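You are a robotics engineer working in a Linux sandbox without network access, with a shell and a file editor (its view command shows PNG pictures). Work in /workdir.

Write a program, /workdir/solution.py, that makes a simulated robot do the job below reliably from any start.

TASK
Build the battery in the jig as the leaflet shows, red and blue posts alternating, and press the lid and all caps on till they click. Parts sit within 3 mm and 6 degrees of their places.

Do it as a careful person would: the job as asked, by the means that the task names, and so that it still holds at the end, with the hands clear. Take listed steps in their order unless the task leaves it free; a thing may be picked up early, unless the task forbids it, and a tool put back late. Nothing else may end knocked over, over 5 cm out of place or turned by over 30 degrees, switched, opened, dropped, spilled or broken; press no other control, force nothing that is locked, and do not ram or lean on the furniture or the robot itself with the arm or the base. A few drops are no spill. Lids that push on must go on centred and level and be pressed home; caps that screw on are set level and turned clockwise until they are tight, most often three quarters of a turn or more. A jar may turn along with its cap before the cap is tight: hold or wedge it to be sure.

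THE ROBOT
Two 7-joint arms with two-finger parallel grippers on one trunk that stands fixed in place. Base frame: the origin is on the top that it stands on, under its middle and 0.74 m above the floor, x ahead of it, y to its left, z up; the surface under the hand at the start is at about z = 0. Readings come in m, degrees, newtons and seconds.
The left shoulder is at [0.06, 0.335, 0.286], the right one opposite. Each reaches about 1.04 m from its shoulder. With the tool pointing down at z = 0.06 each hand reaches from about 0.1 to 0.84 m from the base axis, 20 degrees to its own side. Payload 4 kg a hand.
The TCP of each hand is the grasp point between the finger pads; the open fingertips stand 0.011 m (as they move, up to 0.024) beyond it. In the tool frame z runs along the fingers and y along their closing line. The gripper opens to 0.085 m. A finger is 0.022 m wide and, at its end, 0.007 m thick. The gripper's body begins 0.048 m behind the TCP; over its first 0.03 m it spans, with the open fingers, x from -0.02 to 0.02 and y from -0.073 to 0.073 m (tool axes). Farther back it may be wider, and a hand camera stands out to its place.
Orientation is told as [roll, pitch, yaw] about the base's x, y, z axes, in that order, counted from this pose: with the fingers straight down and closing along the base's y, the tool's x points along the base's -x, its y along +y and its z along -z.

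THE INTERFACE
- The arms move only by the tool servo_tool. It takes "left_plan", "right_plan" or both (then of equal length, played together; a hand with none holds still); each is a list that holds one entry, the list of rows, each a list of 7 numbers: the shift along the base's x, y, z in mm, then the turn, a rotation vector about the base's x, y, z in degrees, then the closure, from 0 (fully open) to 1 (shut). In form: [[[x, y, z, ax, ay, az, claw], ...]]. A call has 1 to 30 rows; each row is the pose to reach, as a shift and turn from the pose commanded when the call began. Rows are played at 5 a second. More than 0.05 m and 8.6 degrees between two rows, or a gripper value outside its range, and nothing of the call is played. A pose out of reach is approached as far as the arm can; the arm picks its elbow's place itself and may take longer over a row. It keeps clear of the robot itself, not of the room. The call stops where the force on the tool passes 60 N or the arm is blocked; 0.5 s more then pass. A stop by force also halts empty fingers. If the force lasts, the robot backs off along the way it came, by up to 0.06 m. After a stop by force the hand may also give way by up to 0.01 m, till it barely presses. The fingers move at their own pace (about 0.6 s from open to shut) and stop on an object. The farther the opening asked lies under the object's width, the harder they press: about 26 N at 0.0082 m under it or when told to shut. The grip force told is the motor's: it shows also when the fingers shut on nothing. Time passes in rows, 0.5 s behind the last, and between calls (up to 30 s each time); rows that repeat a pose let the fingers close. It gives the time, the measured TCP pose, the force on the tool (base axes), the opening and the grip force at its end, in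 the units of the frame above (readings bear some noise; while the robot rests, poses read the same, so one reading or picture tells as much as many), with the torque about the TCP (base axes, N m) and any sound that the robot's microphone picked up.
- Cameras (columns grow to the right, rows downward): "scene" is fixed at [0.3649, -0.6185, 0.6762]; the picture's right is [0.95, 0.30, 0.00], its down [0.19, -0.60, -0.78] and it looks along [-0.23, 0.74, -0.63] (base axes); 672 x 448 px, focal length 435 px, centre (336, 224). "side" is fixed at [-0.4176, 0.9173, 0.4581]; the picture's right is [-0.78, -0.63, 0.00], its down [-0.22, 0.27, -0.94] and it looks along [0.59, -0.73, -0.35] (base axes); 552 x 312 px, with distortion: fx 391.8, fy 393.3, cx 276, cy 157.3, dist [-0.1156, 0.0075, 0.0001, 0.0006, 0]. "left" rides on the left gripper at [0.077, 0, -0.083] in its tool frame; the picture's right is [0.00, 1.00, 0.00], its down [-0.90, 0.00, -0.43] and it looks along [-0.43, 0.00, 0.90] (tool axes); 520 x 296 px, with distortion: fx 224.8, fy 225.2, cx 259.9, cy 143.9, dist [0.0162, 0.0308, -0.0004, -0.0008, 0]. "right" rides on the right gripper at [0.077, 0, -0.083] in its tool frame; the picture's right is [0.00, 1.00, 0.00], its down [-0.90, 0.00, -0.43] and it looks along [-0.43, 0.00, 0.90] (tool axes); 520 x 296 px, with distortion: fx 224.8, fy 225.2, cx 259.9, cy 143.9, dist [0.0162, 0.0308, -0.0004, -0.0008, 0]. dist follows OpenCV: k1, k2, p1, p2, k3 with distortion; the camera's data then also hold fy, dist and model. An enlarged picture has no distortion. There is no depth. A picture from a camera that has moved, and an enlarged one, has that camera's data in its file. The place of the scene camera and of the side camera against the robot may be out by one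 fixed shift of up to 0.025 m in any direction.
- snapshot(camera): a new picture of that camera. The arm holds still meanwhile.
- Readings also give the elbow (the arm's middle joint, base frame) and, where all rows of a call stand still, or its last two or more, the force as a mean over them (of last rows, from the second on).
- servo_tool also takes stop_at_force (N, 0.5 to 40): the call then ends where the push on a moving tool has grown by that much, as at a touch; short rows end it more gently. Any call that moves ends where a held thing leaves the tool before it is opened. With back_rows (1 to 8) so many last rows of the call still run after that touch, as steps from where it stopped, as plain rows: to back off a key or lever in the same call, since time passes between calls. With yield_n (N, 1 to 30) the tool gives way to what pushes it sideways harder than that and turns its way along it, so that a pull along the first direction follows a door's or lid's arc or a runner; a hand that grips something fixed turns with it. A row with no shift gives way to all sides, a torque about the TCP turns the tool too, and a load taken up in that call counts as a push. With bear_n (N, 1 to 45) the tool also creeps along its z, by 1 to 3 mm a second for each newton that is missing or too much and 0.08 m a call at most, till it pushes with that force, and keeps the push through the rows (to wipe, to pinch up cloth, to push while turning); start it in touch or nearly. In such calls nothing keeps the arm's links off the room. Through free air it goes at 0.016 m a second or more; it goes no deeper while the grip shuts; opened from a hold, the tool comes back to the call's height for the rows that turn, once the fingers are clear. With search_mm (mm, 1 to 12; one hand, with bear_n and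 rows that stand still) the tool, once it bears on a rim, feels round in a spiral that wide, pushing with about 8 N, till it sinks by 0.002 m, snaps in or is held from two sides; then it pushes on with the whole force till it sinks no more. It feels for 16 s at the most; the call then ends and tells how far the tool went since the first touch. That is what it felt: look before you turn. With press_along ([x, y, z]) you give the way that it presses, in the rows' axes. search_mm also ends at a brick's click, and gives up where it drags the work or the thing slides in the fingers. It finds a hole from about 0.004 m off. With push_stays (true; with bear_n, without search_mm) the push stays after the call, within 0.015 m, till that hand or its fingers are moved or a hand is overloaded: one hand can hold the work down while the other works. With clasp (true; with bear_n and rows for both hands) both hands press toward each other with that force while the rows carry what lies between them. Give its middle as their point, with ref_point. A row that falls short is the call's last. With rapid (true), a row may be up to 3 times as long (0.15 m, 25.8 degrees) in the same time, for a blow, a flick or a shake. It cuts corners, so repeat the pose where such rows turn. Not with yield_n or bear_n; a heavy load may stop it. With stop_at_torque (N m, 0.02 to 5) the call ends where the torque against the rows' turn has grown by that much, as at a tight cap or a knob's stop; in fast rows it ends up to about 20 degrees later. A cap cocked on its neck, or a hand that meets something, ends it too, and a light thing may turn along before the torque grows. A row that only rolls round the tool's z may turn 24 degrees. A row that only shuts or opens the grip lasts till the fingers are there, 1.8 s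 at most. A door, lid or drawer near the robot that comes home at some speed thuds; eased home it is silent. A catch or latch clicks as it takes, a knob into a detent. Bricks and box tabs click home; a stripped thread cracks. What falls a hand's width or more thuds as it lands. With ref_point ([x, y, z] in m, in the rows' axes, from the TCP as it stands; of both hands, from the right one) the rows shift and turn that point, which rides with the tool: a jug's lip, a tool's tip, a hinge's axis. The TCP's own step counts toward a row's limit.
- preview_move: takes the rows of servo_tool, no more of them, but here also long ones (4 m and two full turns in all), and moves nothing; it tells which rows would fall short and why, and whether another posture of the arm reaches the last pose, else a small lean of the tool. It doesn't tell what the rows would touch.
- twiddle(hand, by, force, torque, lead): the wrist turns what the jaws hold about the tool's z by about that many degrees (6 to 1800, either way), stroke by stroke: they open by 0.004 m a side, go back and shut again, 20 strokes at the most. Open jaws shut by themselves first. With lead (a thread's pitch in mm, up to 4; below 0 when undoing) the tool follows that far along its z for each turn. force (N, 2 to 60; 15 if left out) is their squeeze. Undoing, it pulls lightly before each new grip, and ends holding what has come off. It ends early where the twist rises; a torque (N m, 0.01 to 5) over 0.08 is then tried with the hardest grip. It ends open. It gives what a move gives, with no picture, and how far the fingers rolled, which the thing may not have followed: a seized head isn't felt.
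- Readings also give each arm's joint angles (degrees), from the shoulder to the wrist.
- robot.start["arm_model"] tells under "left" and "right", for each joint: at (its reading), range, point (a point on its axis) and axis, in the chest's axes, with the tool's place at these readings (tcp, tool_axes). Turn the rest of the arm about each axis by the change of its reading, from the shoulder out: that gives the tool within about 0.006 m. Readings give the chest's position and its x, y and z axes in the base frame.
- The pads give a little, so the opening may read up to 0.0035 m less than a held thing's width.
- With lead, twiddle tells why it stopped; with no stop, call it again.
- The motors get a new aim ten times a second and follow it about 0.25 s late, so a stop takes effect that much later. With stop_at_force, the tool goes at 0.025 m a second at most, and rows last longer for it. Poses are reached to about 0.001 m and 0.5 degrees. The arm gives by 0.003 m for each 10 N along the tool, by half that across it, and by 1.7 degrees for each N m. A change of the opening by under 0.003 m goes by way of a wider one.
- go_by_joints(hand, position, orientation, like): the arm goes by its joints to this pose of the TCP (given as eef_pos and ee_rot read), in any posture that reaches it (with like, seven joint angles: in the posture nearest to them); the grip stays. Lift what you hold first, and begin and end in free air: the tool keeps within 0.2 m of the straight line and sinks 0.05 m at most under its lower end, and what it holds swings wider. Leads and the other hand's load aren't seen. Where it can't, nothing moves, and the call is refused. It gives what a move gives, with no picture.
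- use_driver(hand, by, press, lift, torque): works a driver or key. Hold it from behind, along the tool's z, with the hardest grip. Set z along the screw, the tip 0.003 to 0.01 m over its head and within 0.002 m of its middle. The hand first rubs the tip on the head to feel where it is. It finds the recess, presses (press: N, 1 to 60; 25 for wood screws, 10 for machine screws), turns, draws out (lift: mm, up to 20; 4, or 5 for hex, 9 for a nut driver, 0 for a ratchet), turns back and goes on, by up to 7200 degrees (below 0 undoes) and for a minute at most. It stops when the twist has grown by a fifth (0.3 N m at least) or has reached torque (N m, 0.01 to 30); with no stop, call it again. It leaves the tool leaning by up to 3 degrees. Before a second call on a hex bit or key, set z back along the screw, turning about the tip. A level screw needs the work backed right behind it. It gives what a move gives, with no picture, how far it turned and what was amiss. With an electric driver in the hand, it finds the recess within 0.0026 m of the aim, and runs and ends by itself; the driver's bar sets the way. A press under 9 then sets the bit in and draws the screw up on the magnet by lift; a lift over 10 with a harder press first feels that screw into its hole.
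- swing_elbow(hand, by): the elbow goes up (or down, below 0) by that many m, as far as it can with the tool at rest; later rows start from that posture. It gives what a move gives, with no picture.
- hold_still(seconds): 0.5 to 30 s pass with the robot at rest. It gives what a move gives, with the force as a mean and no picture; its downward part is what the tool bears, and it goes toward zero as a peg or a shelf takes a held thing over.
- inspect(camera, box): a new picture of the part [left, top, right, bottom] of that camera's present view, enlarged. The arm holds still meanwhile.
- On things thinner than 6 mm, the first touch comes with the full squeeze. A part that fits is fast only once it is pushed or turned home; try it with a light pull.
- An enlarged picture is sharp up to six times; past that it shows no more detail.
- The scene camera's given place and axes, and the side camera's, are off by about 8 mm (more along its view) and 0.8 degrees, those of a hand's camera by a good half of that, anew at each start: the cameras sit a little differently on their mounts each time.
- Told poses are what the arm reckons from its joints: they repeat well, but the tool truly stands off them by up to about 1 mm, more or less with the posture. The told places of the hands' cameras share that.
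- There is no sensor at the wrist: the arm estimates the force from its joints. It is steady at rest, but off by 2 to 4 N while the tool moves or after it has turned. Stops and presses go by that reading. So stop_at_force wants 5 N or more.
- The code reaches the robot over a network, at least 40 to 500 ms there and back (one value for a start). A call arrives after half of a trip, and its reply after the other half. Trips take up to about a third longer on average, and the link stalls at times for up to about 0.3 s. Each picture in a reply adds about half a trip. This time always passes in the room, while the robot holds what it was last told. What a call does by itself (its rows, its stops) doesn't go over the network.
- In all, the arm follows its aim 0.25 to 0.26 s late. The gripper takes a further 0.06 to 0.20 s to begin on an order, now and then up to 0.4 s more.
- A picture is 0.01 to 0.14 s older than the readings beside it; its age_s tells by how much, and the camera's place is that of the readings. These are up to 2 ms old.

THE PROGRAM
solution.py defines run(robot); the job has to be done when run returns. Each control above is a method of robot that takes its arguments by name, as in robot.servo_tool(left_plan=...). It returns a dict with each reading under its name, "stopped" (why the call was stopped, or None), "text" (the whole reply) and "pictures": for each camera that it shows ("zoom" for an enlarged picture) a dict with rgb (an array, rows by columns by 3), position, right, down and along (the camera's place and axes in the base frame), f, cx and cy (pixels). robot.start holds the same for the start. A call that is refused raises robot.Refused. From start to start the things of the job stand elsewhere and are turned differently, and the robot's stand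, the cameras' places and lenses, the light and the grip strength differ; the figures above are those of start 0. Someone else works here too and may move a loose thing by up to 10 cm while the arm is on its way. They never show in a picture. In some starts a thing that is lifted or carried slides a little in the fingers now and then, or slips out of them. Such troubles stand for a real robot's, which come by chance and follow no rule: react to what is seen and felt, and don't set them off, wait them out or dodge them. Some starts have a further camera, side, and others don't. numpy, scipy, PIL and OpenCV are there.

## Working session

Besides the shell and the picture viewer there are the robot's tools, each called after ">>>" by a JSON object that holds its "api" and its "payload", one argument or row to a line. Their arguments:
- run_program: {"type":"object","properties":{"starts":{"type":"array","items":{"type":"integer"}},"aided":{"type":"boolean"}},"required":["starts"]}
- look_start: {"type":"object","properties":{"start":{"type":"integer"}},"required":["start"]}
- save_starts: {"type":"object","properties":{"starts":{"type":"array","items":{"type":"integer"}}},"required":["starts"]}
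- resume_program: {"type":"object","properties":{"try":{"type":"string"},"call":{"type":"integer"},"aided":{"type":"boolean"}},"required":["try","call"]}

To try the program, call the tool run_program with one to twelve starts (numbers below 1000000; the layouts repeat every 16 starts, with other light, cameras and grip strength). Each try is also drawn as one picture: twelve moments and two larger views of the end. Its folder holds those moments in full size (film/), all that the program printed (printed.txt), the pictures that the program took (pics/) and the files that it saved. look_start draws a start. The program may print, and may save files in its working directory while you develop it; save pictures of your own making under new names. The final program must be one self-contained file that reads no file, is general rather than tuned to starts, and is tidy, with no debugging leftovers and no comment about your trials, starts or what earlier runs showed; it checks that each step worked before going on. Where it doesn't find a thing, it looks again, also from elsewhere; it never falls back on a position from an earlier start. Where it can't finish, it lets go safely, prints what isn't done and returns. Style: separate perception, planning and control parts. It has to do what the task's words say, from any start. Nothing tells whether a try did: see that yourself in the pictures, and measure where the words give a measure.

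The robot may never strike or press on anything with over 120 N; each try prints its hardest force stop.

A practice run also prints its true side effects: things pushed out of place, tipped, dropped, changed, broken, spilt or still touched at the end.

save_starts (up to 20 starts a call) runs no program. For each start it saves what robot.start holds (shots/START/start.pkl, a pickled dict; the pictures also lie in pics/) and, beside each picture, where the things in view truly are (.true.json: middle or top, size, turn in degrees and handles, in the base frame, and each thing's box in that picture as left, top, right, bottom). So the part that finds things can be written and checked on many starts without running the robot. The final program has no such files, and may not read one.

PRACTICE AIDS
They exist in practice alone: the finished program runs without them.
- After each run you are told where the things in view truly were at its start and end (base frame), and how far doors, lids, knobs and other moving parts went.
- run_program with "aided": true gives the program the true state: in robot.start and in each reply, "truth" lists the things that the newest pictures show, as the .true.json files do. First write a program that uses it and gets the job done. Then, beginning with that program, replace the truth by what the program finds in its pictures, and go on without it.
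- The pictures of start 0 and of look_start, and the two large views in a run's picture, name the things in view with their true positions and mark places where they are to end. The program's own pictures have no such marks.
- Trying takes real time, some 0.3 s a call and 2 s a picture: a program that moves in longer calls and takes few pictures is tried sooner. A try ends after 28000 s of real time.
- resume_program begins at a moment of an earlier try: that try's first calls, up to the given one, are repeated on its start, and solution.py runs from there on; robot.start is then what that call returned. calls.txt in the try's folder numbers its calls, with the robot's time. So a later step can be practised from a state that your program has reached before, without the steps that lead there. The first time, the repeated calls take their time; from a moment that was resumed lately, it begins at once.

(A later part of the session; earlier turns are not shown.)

```bash
cd /workdir && ls -la . src dev && wc -l src/*.py
```

```text
.:
total 108
drwxr-xr-x  8 agent agent  4096 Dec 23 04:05 .
drwxr-xr-x 22 root  root   4096 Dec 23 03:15 ..
-rw-r--r--  1 agent agent   377 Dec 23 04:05 build.py
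drwxr-xr-x  3 agent agent  4096 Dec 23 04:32 dev
drwxr-xr-x  2 agent agent  4096 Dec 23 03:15 pics
drwxr-xr-x 30 agent agent  4096 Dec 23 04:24 runs
drwxr-xr-x 18 agent agent  4096 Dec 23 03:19 shots
-rw-r--r--  1 agent agent 69172 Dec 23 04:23 solution.py
drwxr-xr-x  2 agent agent  4096 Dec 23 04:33 src
drwxr-xr-x  3 agent agent  4096 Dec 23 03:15 start0

dev:
total 15612
drwxr-xr-x 3 agent agent    4096 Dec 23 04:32 .
drwxr-xr-x 8 agent agent    4096 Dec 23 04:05 ..
drwxr-xr-x 2 agent agent    4096 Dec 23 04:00 __pycache__
-rw-r--r-- 1 agent agent 1185909 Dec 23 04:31 a.png
-rw-r--r-- 1 agent agent 1185909 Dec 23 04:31 b.png
-rw-r--r-- 1 agent agent 2270396 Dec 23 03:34 c.png
-rw-r--r-- 1 agent agent    1337 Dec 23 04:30 chk.py
-rw-r--r-- 1 agent agent    6370 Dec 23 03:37 fit0.py
-rw-r--r-- 1 agent agent     207 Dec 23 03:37 he004.pkl
-rw-r--r-- 1 agent agent     293 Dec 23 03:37 he006.pkl
-rw-r--r-- 1 agent agent     668 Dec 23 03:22 k0.py
-rw-r--r-- 1 agent agent     281 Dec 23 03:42 lg.sh
-rw-r--r-- 1 agent agent     807 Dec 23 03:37 m1.py
-rw-r--r-- 1 agent agent    2925 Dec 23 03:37 m2.py
-rw-r--r-- 1 agent agent    4733 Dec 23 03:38 m3.py
-rw-r--r-- 1 agent agent    1946 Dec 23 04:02 m4.py
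-rw-r--r-- 1 agent agent    1554 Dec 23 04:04 m5.py
-rw-r--r-- 1 agent agent     691 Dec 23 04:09 m6.py
-rw-r--r-- 1 agent agent    5448 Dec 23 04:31 off.py
-rw-r--r-- 1 agent agent    3836 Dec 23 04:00 probe.py
-rw-r--r-- 1 agent agent 2805288 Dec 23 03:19 scenes0.png
-rw-r--r-- 1 agent agent 2667394 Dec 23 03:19 scenes1.png
-rw-r--r-- 1 agent agent 2831066 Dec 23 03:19 scenes2.png
-rw-r--r-- 1 agent agent 2911358 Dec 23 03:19 scenes3.png
-rw-r--r-- 1 agent agent    1075 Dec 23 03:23 sheet.py
-rw-r--r-- 1 agent agent    1538 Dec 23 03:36 t1.py
-rw-r--r-- 1 agent agent     878 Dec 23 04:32 t2.py
-rw-r--r-- 1 agent agent    2078 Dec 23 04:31 t3.py
-rw-r--r-- 1 agent agent    1076 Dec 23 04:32 t4.py
-rw-r--r-- 1 agent agent    3196 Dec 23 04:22 wrap.py
-rw-r--r-- 1 agent agent    5514 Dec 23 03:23 xlib.py

src:
total 84
drwxr-xr-x 2 agent agent  4096 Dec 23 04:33 .
drwxr-xr-x 8 agent agent  4096 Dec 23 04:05 ..
-rw-r--r-- 1 agent agent 11240 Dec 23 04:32 a_geometry.py
-rw-r--r-- 1 agent agent 10573 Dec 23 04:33 b_models.py
-rw-r--r-- 1 agent agent 23359 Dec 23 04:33 c_perception.py
-rw-r--r-- 1 agent agent  8893 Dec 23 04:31 d_planning.py
-rw-r--r-- 1 agent agent  7729 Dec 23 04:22 e_control.py
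-rw-r--r-- 1 agent agent  5260 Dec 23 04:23 f_job.py
  278 src/a_geometry.py
  231 src/b_models.py
  455 src/c_perception.py
  171 src/d_planning.py
  159 src/e_control.py
  107 src/f_job.py
 1401 total
```

```bash
cd /workdir && cat src/a_geometry.py src/b_models.py
```

```text
"""Builds the battery of the leaflet: plate groups, cell links, lid, vent caps and terminal caps.

The file has six parts: geometry, the models of the things, perception, planning, control and the job.
Lengths are in metres, angles in degrees, and poses are 4 x 4 matrices in the base frame.
"""
import copy
import functools
import itertools
from dataclasses import dataclass, field

import cv2
import numpy as np
from scipy.fft import fft2, ifft2
from scipy.linalg import block_diag
from scipy.sparse.csgraph import dijkstra
from scipy.spatial import ConvexHull
from scipy.spatial.transform import Rotation

# ======================================================================================================
# Geometry
# ======================================================================================================

MM = 1e-3
UP = np.array([0.0, 0.0, 1.0])
NOTHING = np.zeros((0, 5, 4))
CORNERS = np.array(list(itertools.product((-1.0, 1.0), repeat=3)))


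def norm(v):
    return np.linalg.norm(v, axis=-1)


def unit(v):
    v = np.asarray(v, float)
    return v / np.maximum(norm(v), 1e-12)[..., None]


def wrap(degrees):
    return (degrees + 180.0) % 360.0 - 180.0


def frame(position=(0, 0, 0), rotation=None):
    position = np.asarray(position, float)
    rotation = np.eye(3) if rotation is None else np.asarray(rotation, float)
    pose = np.zeros(np.broadcast_shapes(position.shape[:-1], rotation.shape[:-2]) + (4, 4))
    pose[..., :3, :3], pose[..., :3, 3], pose[..., 3, 3] = rotation, position, 1.0
    return pose


def shift(x=0.0, y=0.0, z=0.0):
    return frame(np.stack(np.broadcast_arrays(x, y, z), -1))


def turn(axis, degrees):
    """The pose, or poses, turned about 'x', 'y' or 'z'."""
    angle = np.radians(np.asarray(degrees, float))
    i, j = {'x': (1, 2), 'y': (2, 0), 'z': (0, 1)}[axis]
    pose = np.tile(np.eye(4), angle.shape + (1, 1))
    pose[..., i, i] = pose[..., j, j] = np.cos(angle)
    pose[..., j, i] = np.sin(angle)
    pose[..., i, j] = -pose[..., j, i]
    return pose


def inverse(pose):
    back = np.swapaxes(pose[..., :3, :3], -1, -2)
    return frame(-(back @ pose[..., :3, 3:])[..., 0], back)


def apply(pose, points):
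    return np.asarray(points, float) @ pose[:3, :3].T + pose[:3, 3]


def motion(step):
    """The pose for a shift and a rotation vector in radians."""
    return frame(step[:3], cv2.Rodrigues(np.array(step[3:6], float))[0])


def step_of(pose):
    return np.r_[pose[:3, 3], Rotation.from_matrix(pose[:3, :3]).as_rotvec()]


def moved(pose, by):
    return frame(by) @ pose


def angle_between(a, b):
    return np.degrees(np.arccos(np.clip((unit(a) * unit(b)).sum(-1), -1, 1)))


def turn_between(a, b):
    trace = (a[..., :3, :3] * b[..., :3, :3]).sum((-1, -2))
    return np.degrees(np.arccos(np.clip((trace - 1) / 2, -1, 1)))


def distance(a, b):
    return norm(a[..., :3, 3] - b[..., :3, 3])


def heading(pose):
    return np.degrees(np.arctan2(pose[1, 0], pose[0, 0]))


def level(position, yaw):
    return moved(turn('z', yaw), position)


def pointing(z, towards_x):
    """Rotations whose z is given and whose x is nearest to the other vector."""
    z = unit(z)
    y = unit(np.cross(z, towards_x))
    return np.stack(np.broadcast_arrays(np.cross(y, z), y, z), -1)


def between(a, b, shares):
    """Poses on the straight way from a to b."""
    shares = np.asarray(shares, float)[:, None]
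    whole = Rotation.from_matrix(b[:3, :3] @ a[:3, :3].T).as_rotvec()
    return frame(a[:3, 3] + shares * (b[:3, 3] - a[:3, 3]),
                 Rotation.from_rotvec(shares * whole).as_matrix() @ a[:3, :3])


def box(x, y, z, skin=0.0):
    """A box with a rounded skin, from its extents in mm: its pose, then a row of half sizes and the skin."""
    ends = np.stack(np.broadcast_arrays(*x, *y, *z, -skin, skin), -1) * MM
    low, high = ends[..., 0::2], ends[..., 1::2]
    return np.concatenate([frame((low + high)[..., :3] / 2), np.abs(high - low)[..., None, :] / 2], -2)


def rod(a, b, radius):
    """The box that is a round rod from a to b."""
    way = np.asarray(b, float) - a
    sizes = np.stack(np.broadcast_arrays(0.0, 0.0, norm(way) / 2, radius), -1)
    pose = frame(a + way / 2, pointing(way, np.eye(3)[np.abs(way).argmin(-1)]))
    return np.concatenate([pose, sizes[..., None, :]], -2)


def together(*boxes):
    return np.stack(np.broadcast_arrays(*boxes), -3)


def placed(pose, boxes):
    poses = pose[..., None, :, :] @ boxes[..., :4, :]
    return np.concatenate([poses, np.broadcast_to(boxes[..., 4:, :], poses.shape[:-2] + (1, 4))], -2)


def bounds(boxes):
    reach = (np.abs(boxes[..., :3, :3]) * boxes[..., 4:, :3]).sum(-1) + boxes[..., 4, 3:]
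    return boxes[..., :3, 3] - reach, boxes[..., :3, 3] + reach


def box_gaps(a, b):
    """The distances between pairs of boxes, by separating axes; below zero they overlap."""
    relative = inverse(b[:, :4]) @ a[:, :4]
    axes, middle = relative[:, :3, :3], relative[:, None, :3, 3]
    rows, half_a, half_b = np.swapaxes(axes, 1, 2), a[:, 4:, :3], b[:, 4:, :3]
    on_a = middle
    for _ in range(4):
        on_b = np.clip(on_a, -half_b, half_b)
        on_a = middle + np.clip((on_b - middle) @ axes, -half_a, half_a) @ rows
    crossed = [rows @ np.cross(np.eye(3), axis) for axis in np.eye(3)]
    tried = np.concatenate([np.broadcast_to(np.eye(3), rows.shape), rows, *crossed, on_a - on_b], 1) + 1e-9
    apart = np.abs(np.einsum('pkj,pj->pk', tried, middle[:, 0]))
    apart -= np.einsum('pkj,pj->pk', np.abs(tried), half_b[:, 0])
    apart -= np.einsum('pkj,pj->pk', np.abs(tried @ axes), half_a[:, 0])
    return (apart / np.sqrt(np.einsum('pkj,pkj->pk', tried, tried))).max(1) - a[:, 4, 3] - b[:, 4, 3]


def gaps(movers, still, far):
    """For each set of moving boxes the least distance to the still ones, counted up to far."""
    least = np.full(len(movers), far)
    if len(movers) and len(still):
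        (low, high), (still_low, still_high) = bounds(movers), bounds(still)
        near = True
        for axis in range(3):
            near &= low[..., axis, None] - far < still_high[:, axis]
            near &= high[..., axis, None] + far > still_low[:, axis]
        pairs = np.argwhere(near)
        for first in range(0, len(pairs), 4000):
            n, k, m = pairs[first:first + 4000].T
            np.minimum.at(least, n, box_gaps(movers[n, k], still[m]))
    return least


def blocked(points, eyes, boxes, grow=0.0):
    """For each box and each point, whether the box lies between the point and its eye."""
    way = eyes - np.atleast_2d(points)
    start = (points + 2 * MM * unit(way) - boxes[:, None, :3, 3]) @ boxes[:, :3, :3]
    way = way @ boxes[:, :3, :3] + 1e-12
    half = boxes[:, 4:, :3] + boxes[:, 4:, 3:] + grow
    a, b = (-half - start) / way, (half - start) / way
    enter, leave = np.minimum(a, b).max(-1), np.maximum(a, b).min(-1)
    return (enter < leave) & (leave > 0) & (enter < 1)


class Solid:
    """A convex piece of a thing, with sample points along its edges."""

    def __init__(self, vertices, tint=None, spacing=1.5 * MM, creases=True):
        hull = ConvexHull(vertices)
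        self.vertices, self.tint = np.asarray(vertices)[hull.vertices], tint
        self.planes = np.unique(hull.equations.round(7), axis=0)
        rows = []
        for face, neighbours in enumerate(hull.neighbors):
            for k, other in enumerate(neighbours):
                first, second = hull.equations[face, :3], hull.equations[other, :3]
                if other < face or first @ second > 0.99999 or spacing is None:
                    continue
                a, b = hull.points[np.delete(hull.simplices[face], k)]
                count = max(1, round(norm(b - a) / spacing))
                sharp = creases and first @ second < 0.75
                rows += [np.r_[a + (b - a) * (i + 0.5) / count, unit(b - a), first, second, sharp]
                         for i in range(count)]
        self.samples = np.array(rows).reshape(-1, 13)

    def crossing(self, points, eye):
        """Where the lines from the points (at 0) to the eye (at 1) enter and leave the solid."""
        normals = self.planes[:, :3].T
        room = -self.planes[:, 3] - points @ normals
        rate = (eye - points) @ normals
        at = room / np.where(np.abs(rate) < 1e-12, 1e-12, rate)
        return np.where(rate <= -1e-12, at, -np.inf).max(1), np.where(rate > -1e-12, at, np.inf).min(1)


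def block(x, y, z, bevel=0.0, pose=np.eye(4), **looks):
    """A cuboid from its extents in mm."""
    corners = np.array(list(itertools.product(sorted(x), sorted(y), sorted(z))))
    cut = np.vstack([corners - bevel * CORNERS * (1 - axis) for axis in np.eye(3)])
    return Solid(apply(pose, np.unique(cut, axis=0) * MM), **looks)


def lathe(profile, x=0.0, y=0.0, sides=32, **looks):
    """A turned piece from its (radius, height) pairs in mm."""
    angles = np.arange(sides) * 2 * np.pi / sides
    swell = 2 / (1 + np.cos(np.pi / sides))
    return Solid(np.array([(x + swell * r * np.cos(a), y + swell * r * np.sin(a), z)
                           for r, z in profile for a in angles]) * MM, **looks)


def rim(x, y, z, radius, facing=1.0, count=24):
    """Edge samples round the mouth of a hole (mm) in a level face."""
    angles = np.arange(count) * 2 * np.pi / count
    c, s, zero = np.cos(angles), np.sin(angles), np.zeros(count)
    normal = np.c_[zero, zero, zero + facing]
    return np.c_[np.c_[x + radius * c, y + radius * s, z + zero] * MM, -s, c, zero, normal, normal, zero + 1]


class Shape:
    """How a thing looks: convex solids and the rims of its holes."""

    def __init__(self, solids, rims=()):
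        self.solids = solids
        pieces = [solid.samples for solid in solids] + list(rims)
        self.samples = np.vstack(pieces)
        self.owner = np.repeat(np.arange(len(pieces)), [len(piece) for piece in pieces])
        self.tints = np.array([solid.tint or '' for solid in solids] + [''] * len(rims))
        self.vertices = np.vstack([solid.vertices for solid in solids])
        self.middle = (self.vertices.min(0) + self.vertices.max(0)) / 2
        self.radius = norm(self.vertices - self.middle).max()

    def edges(self, eye):
        """Edge points seen from the eye, their outward directions, and the colour that ends at each."""
        s = self.samples
        sight = unit(eye - s[:, :3])
        first, second = (s[:, 6:9] * sight).sum(1), (s[:, 9:12] * sight).sum(1)
        outline = first * second < 0
        shown = outline | ((np.minimum(first, second) > 0.12) & (s[:, 12] > 0))
        s, sight, owner, outline = s[shown], sight[shown], self.owner[shown], outline[shown]
        outward = unit(np.cross(s[:, 3:6], sight))
        outward *= np.where((outward * (s[:, 6:9] + s[:, 9:12])).sum(1) < 0, -1, 1)[:, None]
        tints, seen = np.where(outline, self.tints[owner], ''), np.ones(len(s), bool)
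        beside = s[:, :3] + 0.1 * MM * outward + 0.5 * MM * sight
        for k, solid in enumerate(self.solids):
            enter, leave = solid.crossing(beside, eye)
            met = (enter < leave) & (owner != k)
            seen &= ~(met & (leave > 0))
            tints[met & (tints == solid.tint)] = ''
        return s[seen, :3], outward[seen], tints[seen]
# ======================================================================================================
# Models of the robot and of the things (sizes in mm)
# ======================================================================================================

OPEN = 0.085
COLUMN = together(rod(np.array([0, 0, -0.05]), [0, 0, 0.22], 0.052), rod(np.array([0, 0, 0.27]), [0, 0, 0.29], 0.075),
                  box((-80, 0), (-35, 35), (0, 75), 4))
MAST = together(rod(np.array([0, 0, -0.05]), [0, 0, 0.04], 0.052), box((-100, 78), (-30, 30), (95, 110), 4),
                rod(np.array([0, 0, 0.1]), [-0.2, 0, 0.7], 0.04))


def fingertip(width):
    """How far the fingertips stand beyond the TCP at this opening."""
    return (np.sqrt(57.05 ** 2 - (width / MM / 2 - 5.1) ** 2) - 32.7) * MM


def hand_boxes(width, spare):
    """The hand in the tool's frame, with fingers anywhere from this width to that much more on each side."""
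    tip, inner = fingertip(width) / MM, width / MM / 2
    outer = inner + spare / MM
    knuckle = outer + 31
    linkage = np.maximum(knuckle, 69)
    fingers = [piece for s in (-1, 1) for piece in (
        box((-11, 11), (s * inner, s * (outer + 7.5)), (tip - 38, tip), 0.6),
        box((-11, 11), (s * inner, s * (outer + 13.5)), (tip - 42, tip - 6.5), 0.8),
        box((-18, 18), (s * inner, s * knuckle), (-90, tip - 42), 2))]
    return together(
        *fingers,
        box((-20, 20), (-(knuckle + linkage) / 2, (knuckle + linkage) / 2), (-90, tip - 56), 2),
        box((-20, 20), (-linkage, linkage), (-102, tip - 74), 3),
        box((-56, 36), (-36, 36), (-140, -80), 3),
        box((36, 100), (-14, 14), (-125, -77), 4),
        box((30, 76), (-44, 44), (-164, -132), 9),
        rod(np.array([0, 0, -0.31]), [0, 0, -0.15], 0.052))


def pads(width):
    """How the fingers look to the hand's camera."""
    tip, inner = fingertip(width) / MM, width / MM / 2
    side = [(10.8, tip - 37)] + [(6.6 + 4.2 * np.cos(a), tip - 4.2 + 4.2 * np.sin(a)) for a in np.arange(7) * np.pi / 12]
    pad = np.array([(s * x, inner + y, z) for x, z in side for s in (-1, 1) for y in (-0.1, 6.7)]) * MM
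    return Shape([solid for s in (-1, 1) for solid in (
        Solid(pad * [1, s, 1], tint='black', creases=False, spacing=MM),
        block((-9, 9), (s * (inner + 2), s * (inner + 14)), (tip - 60, tip - 6), tint='black', spacing=None))])


OPEN_HAND = hand_boxes(OPEN, 0.0)
FINGERS = OPEN_HAND[:6]


@dataclass
class Pinch:
    """Where pads can hold a part: the frame's y is the closing line, the patch its half size in x and z (mm)."""

    pose: np.ndarray
    width: float
    patch: tuple
    cost: float = 0.0


@dataclass(eq=False)
class Kind:
    """A sort of thing. Marks are its coloured spots, spins its symmetries, rests its poses on the bench."""

    name: str
    shape: Shape
    boxes: np.ndarray = None
    count: int = 1
    marks: dict = field(default_factory=dict)
    pinches: list = field(default_factory=list)
    spins: np.ndarray = field(default_factory=lambda: turn('z', [0]))
    rests: list = field(default_factory=list)
    rise: float = 0.0

    def __post_init__(self):
        if self.boxes is None:
            self.boxes = together(*[box(*np.c_[solid.vertices.min(0), solid.vertices.max(0)] / MM)
                                    for solid in self.shape.solids])
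        self.rests = [moved(rest, -apply(rest, self.shape.vertices)[:, 2].min() * UP) for rest in self.rests]

    @property
    def round(self):
        return len(self.spins) > 4


# In the case's frame the label faces -x and cell 1, at the red mark, lies towards +y.
CELL_Y = (2.5 - np.arange(6)) * 24.6
POST_X = 22.25
RACK_FLOOR, CELL_FLOOR = 6.0, 12.0
COLLAR_TOP = 73.0
LID_SEAT = 78.0
VENT_X, STRIP_TOP = 6.0, 38.8
TERMINAL_X, TERMINAL_SEAT = -30.0, 28.8
TERMINAL_Y = {'red': 61.5, 'blue': -61.5}
COARSE, FINE = {'spacing': 3 * MM}, {'spacing': 1.2 * MM}
ALL_ROUND = turn('z', np.arange(0, 360, 15))
FLIPS = np.array([np.eye(4), turn('x', 180), turn('y', 180), turn('z', 180)])

JIG = together(box((-70.5, 70.5), (-102.5, 102.5), (0, 8)),
               *[box((s * 43.4, s * 56), (-60, 60), (0, 25.5)) for s in (-1, 1)],
               *[box((-30, 30), (s * 75.1, s * 87.7), (0, 25.5)) for s in (-1, 1)])

CASE = Kind(
    'case', Shape([block((-43.4, 43.4), (-75.1, 75.1), (8, 82), tint='green', creases=False, **COARSE)]),
    together(*[box((s * 40.8, s * 43.4), (-75.1, 75.1), (8, 82)) for s in (-1, 1)],
             *[box((-43.4, 43.4), (s * 72.5, s * 75.1), (8, 82)) for s in (-1, 1)],
             *[box((-41, 41), (y + 11, y + 13.6), (8, 80)) for y in CELL_Y[1:]], *JIG),
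    marks={'red': (-43.4, 60.5, 62), 'blue': (-43.4, -60.5, 62)})

RACK_SLOT = Kind('rack', Shape([block((-58.5, 58.5), (-30, 30), (0, RACK_FLOOR), **COARSE)]
                               + [block((-38, 38), (s * 10.5, s * 15.5), (6, 16), **COARSE) for s in (-1, 1)]))

LINK_TRAY = Kind('link tray', Shape([block((-124.3, 124.3), (-33.7, 33.7), (0, 6), **COARSE)] + [
    block((-111.7, 111.7), (s * 15.6, s * 21.6), (6, 13.8), **COARSE) for s in (-1, 1)]))

CAP_TRAY = Kind('cap tray', Shape(
    [block((-53, 53), (-97.6, 97.6), (0, 6), **COARSE), block((-40.1, 40.1), (-38.6, 85.9), (6, 17), **COARSE),
     block((-40, 40), (-86.5, -55.8), (6, 16.8), **COARSE)],
    [rim(x, y, 17, 6.3, count=12) for x in (-27.6, 27.6) for y in (-24.5, 23.7, 71.9)]))

SLOPE = turn('y', -60)
LEAFLET = Kind(
    'leaflet',
    Shape([block((1, 310), (-210, 210), (-1, 0), pose=SLOPE, spacing=12 * MM),
           block((18, 86), (-157.5, -43.5), (0, 0.1), pose=SLOPE, tint='black', creases=False)]),
    np.concatenate([placed(SLOPE, together(box((0, 310), (-210, 210), (-6, 0), 3))),
                    placed(shift(0.19) @ turn('y', -100), together(box((0, 250), (-210, 210), (0, 30), 5)))]),
    marks={'red': (15, -55.5, 26), 'blue': (15, -145, 26)}, rests=[np.eye(4)])

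GROUP = Kind(
    'plate group',
    Shape([block((-39, 39), (-9.85, 9.85), (0, 62.5), **COARSE)] + [
        solid for x, tint in ((-POST_X, 'red'), (POST_X, 'blue')) for solid in (
            block((x - 12.15, x + 12.15), (-10.1, 10.1), (63.7, 68.9), bevel=1, tint=tint),
            lathe([(6.55, 68.9), (6.55, COLLAR_TOP)], x, sides=20, tint=tint, creases=False),
            lathe([(4.05, COLLAR_TOP), (4.05, 84.7), (2.55, 87)], x, sides=20, creases=False))]),
    count=6, marks={'red': (-POST_X, 0, 69), 'blue': (POST_X, 0, 69)},
    pinches=[Pinch(level([0, 0, 79.5 * MM], 90), 52.6 * MM, (1, 5.2)),
             Pinch(shift(z=50 * MM), 20.2 * MM, (11, 12), 1), Pinch(level([0, 0, 40 * MM], 90), 78 * MM, (8, 12), 6)],
    rests=[np.eye(4), turn('x', 90), turn('x', -90)], rise=0.08)

LINK = Kind(
    'cell link',
    Shape([block((-20.5, 20.5), (-7.75, 7.75), (-5, 5), tint='yellow', **FINE)],
          [rim(x, 0, 5 * side, 5.37, side) for x in (-12.3, 12.3) for side in (-1, 1)]),
    count=5, marks={'yellow': (0, 0, 0)},
    pinches=[Pinch(np.eye(4), 15.5 * MM, (9, 5)), Pinch(turn('x', 90), 10 * MM, (7, 7.5), 1),
             Pinch(turn('z', 90), 41 * MM, (7.5, 5), 3)],
    spins=FLIPS, rests=[np.eye(4), turn('x', 90)], rise=0.02)

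LID = Kind(
    'lid',
    Shape([block((-47.1, 47.1), (-78.7, 78.7), (0, 26.4), **COARSE),
           block((VENT_X - 13.65, VENT_X + 13.65), (-74.3, 74.3), (26.4, STRIP_TOP), **COARSE)] + [
        solid for tint, y in TERMINAL_Y.items() for solid in (
            lathe([(11, 26.4), (11, TERMINAL_SEAT)], TERMINAL_X, y, tint=tint, creases=False),
            lathe([(5, TERMINAL_SEAT), (5, 37.1), (4, 40)], TERMINAL_X, y, sides=20, creases=False))],
        [rim(VENT_X, y, STRIP_TOP, 6.15) for y in CELL_Y]),
    marks={tint: (TERMINAL_X, y, TERMINAL_SEAT) for tint, y in TERMINAL_Y.items()},
    pinches=[Pinch(level(np.array([VENT_X, 0, 33]) * MM, 90), 27.6 * MM, (10, 5.8))],
    rests=[np.eye(4)], rise=0.028)

VENT_CAP = Kind(
    'vent cap',
    Shape([lathe(profile, tint='yellow', creases=False, **FINE)
           for profile in ([(4, -11), (5.5, -8.5), (5.5, -1)], [(9, -1), (9, 9.7), (8, 11)])]),
    count=6, marks={'yellow': (0, 0, 2)}, pinches=[Pinch(shift(z=4.5 * MM), 18 * MM, (1.5, 5.2))],
    spins=ALL_ROUND, rests=[np.eye(4), turn('y', 90), turn('y', 180)], rise=0.016)

TERMINAL_CAP = {tint: Kind(
    f'{tint} terminal cap', Shape([lathe([(9.5, -8.5), (9.5, 4.1), (8, 8.5)], tint=tint, **FINE)]),
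    marks={tint: (0, 0, 0)}, pinches=[Pinch(shift(z=-1.5 * MM), 19 * MM, (1.5, 5.5))],
    spins=ALL_ROUND, rests=[np.eye(4), turn('y', 90), turn('y', 180)], rise=0.017) for tint in TERMINAL_Y}

SMALL_PARTS = [LINK, VENT_CAP, *TERMINAL_CAP.values()]
PARTS = [GROUP, LID, *SMALL_PARTS]


@dataclass(eq=False)
class Thing:
    """A thing where it is believed to be."""

    kind: Kind
    pose: np.ndarray
    fitted: bool = False
    failures: int = 0

    @property
    def middle(self):
        return apply(self.pose, self.kind.shape.middle)

    def boxes(self):
        return placed(self.pose, self.kind.boxes)

    def mark(self, tint):
        return apply(self.pose, np.multiply(self.kind.marks[tint], MM))


class Bench:
    """All that is known to be on the bench."""

    def __init__(self):
        self.things = []

    def add(self, kind, pose):
        self.things.append(Thing(kind, pose))
        return self.things[-1]

    def all(self, kind):
        return [thing for thing in self.things if thing.kind is kind]

    def loose(self, *kinds):
        return [thing for thing in self.things if thing.kind in kinds and not thing.fitted]

    def lacks(self, kind):
        return len(self.all(kind)) < kind.count

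    def boxes(self, *without):
        return np.concatenate([MAST] + [thing.boxes() for thing in self.things if thing not in without])

    def fence(self):
        """Boxes over whatever else may stand away from the known things, and for the wall behind the leaflet."""
        if self.lacks(LEAFLET):
            return together(box((250, 900), (-1500, 1500), (0, 300)), box((-500, 900), (-1500, 1500), (0, 120)),
                            box((660, 900), (-1500, 1500), (0, 1500)))
        wall = bounds(self.all(LEAFLET)[0].boxes())[1][:, 0].max() / MM + 20
        x, y, _ = np.array([thing.middle for thing in self.things if thing.kind is not LEAFLET]).T / MM
        strips = np.arange(-1200, 1200, 100)
        begins = np.where(np.abs(y - strips[:, None] - 50) < 270, x + 220, -500).max(1)
        return np.concatenate([box((begins, 900), (strips, strips + 100), (0, 110)),
                               [box((wall, 1200), (-1500, 1500), (0, 1500))]])
```

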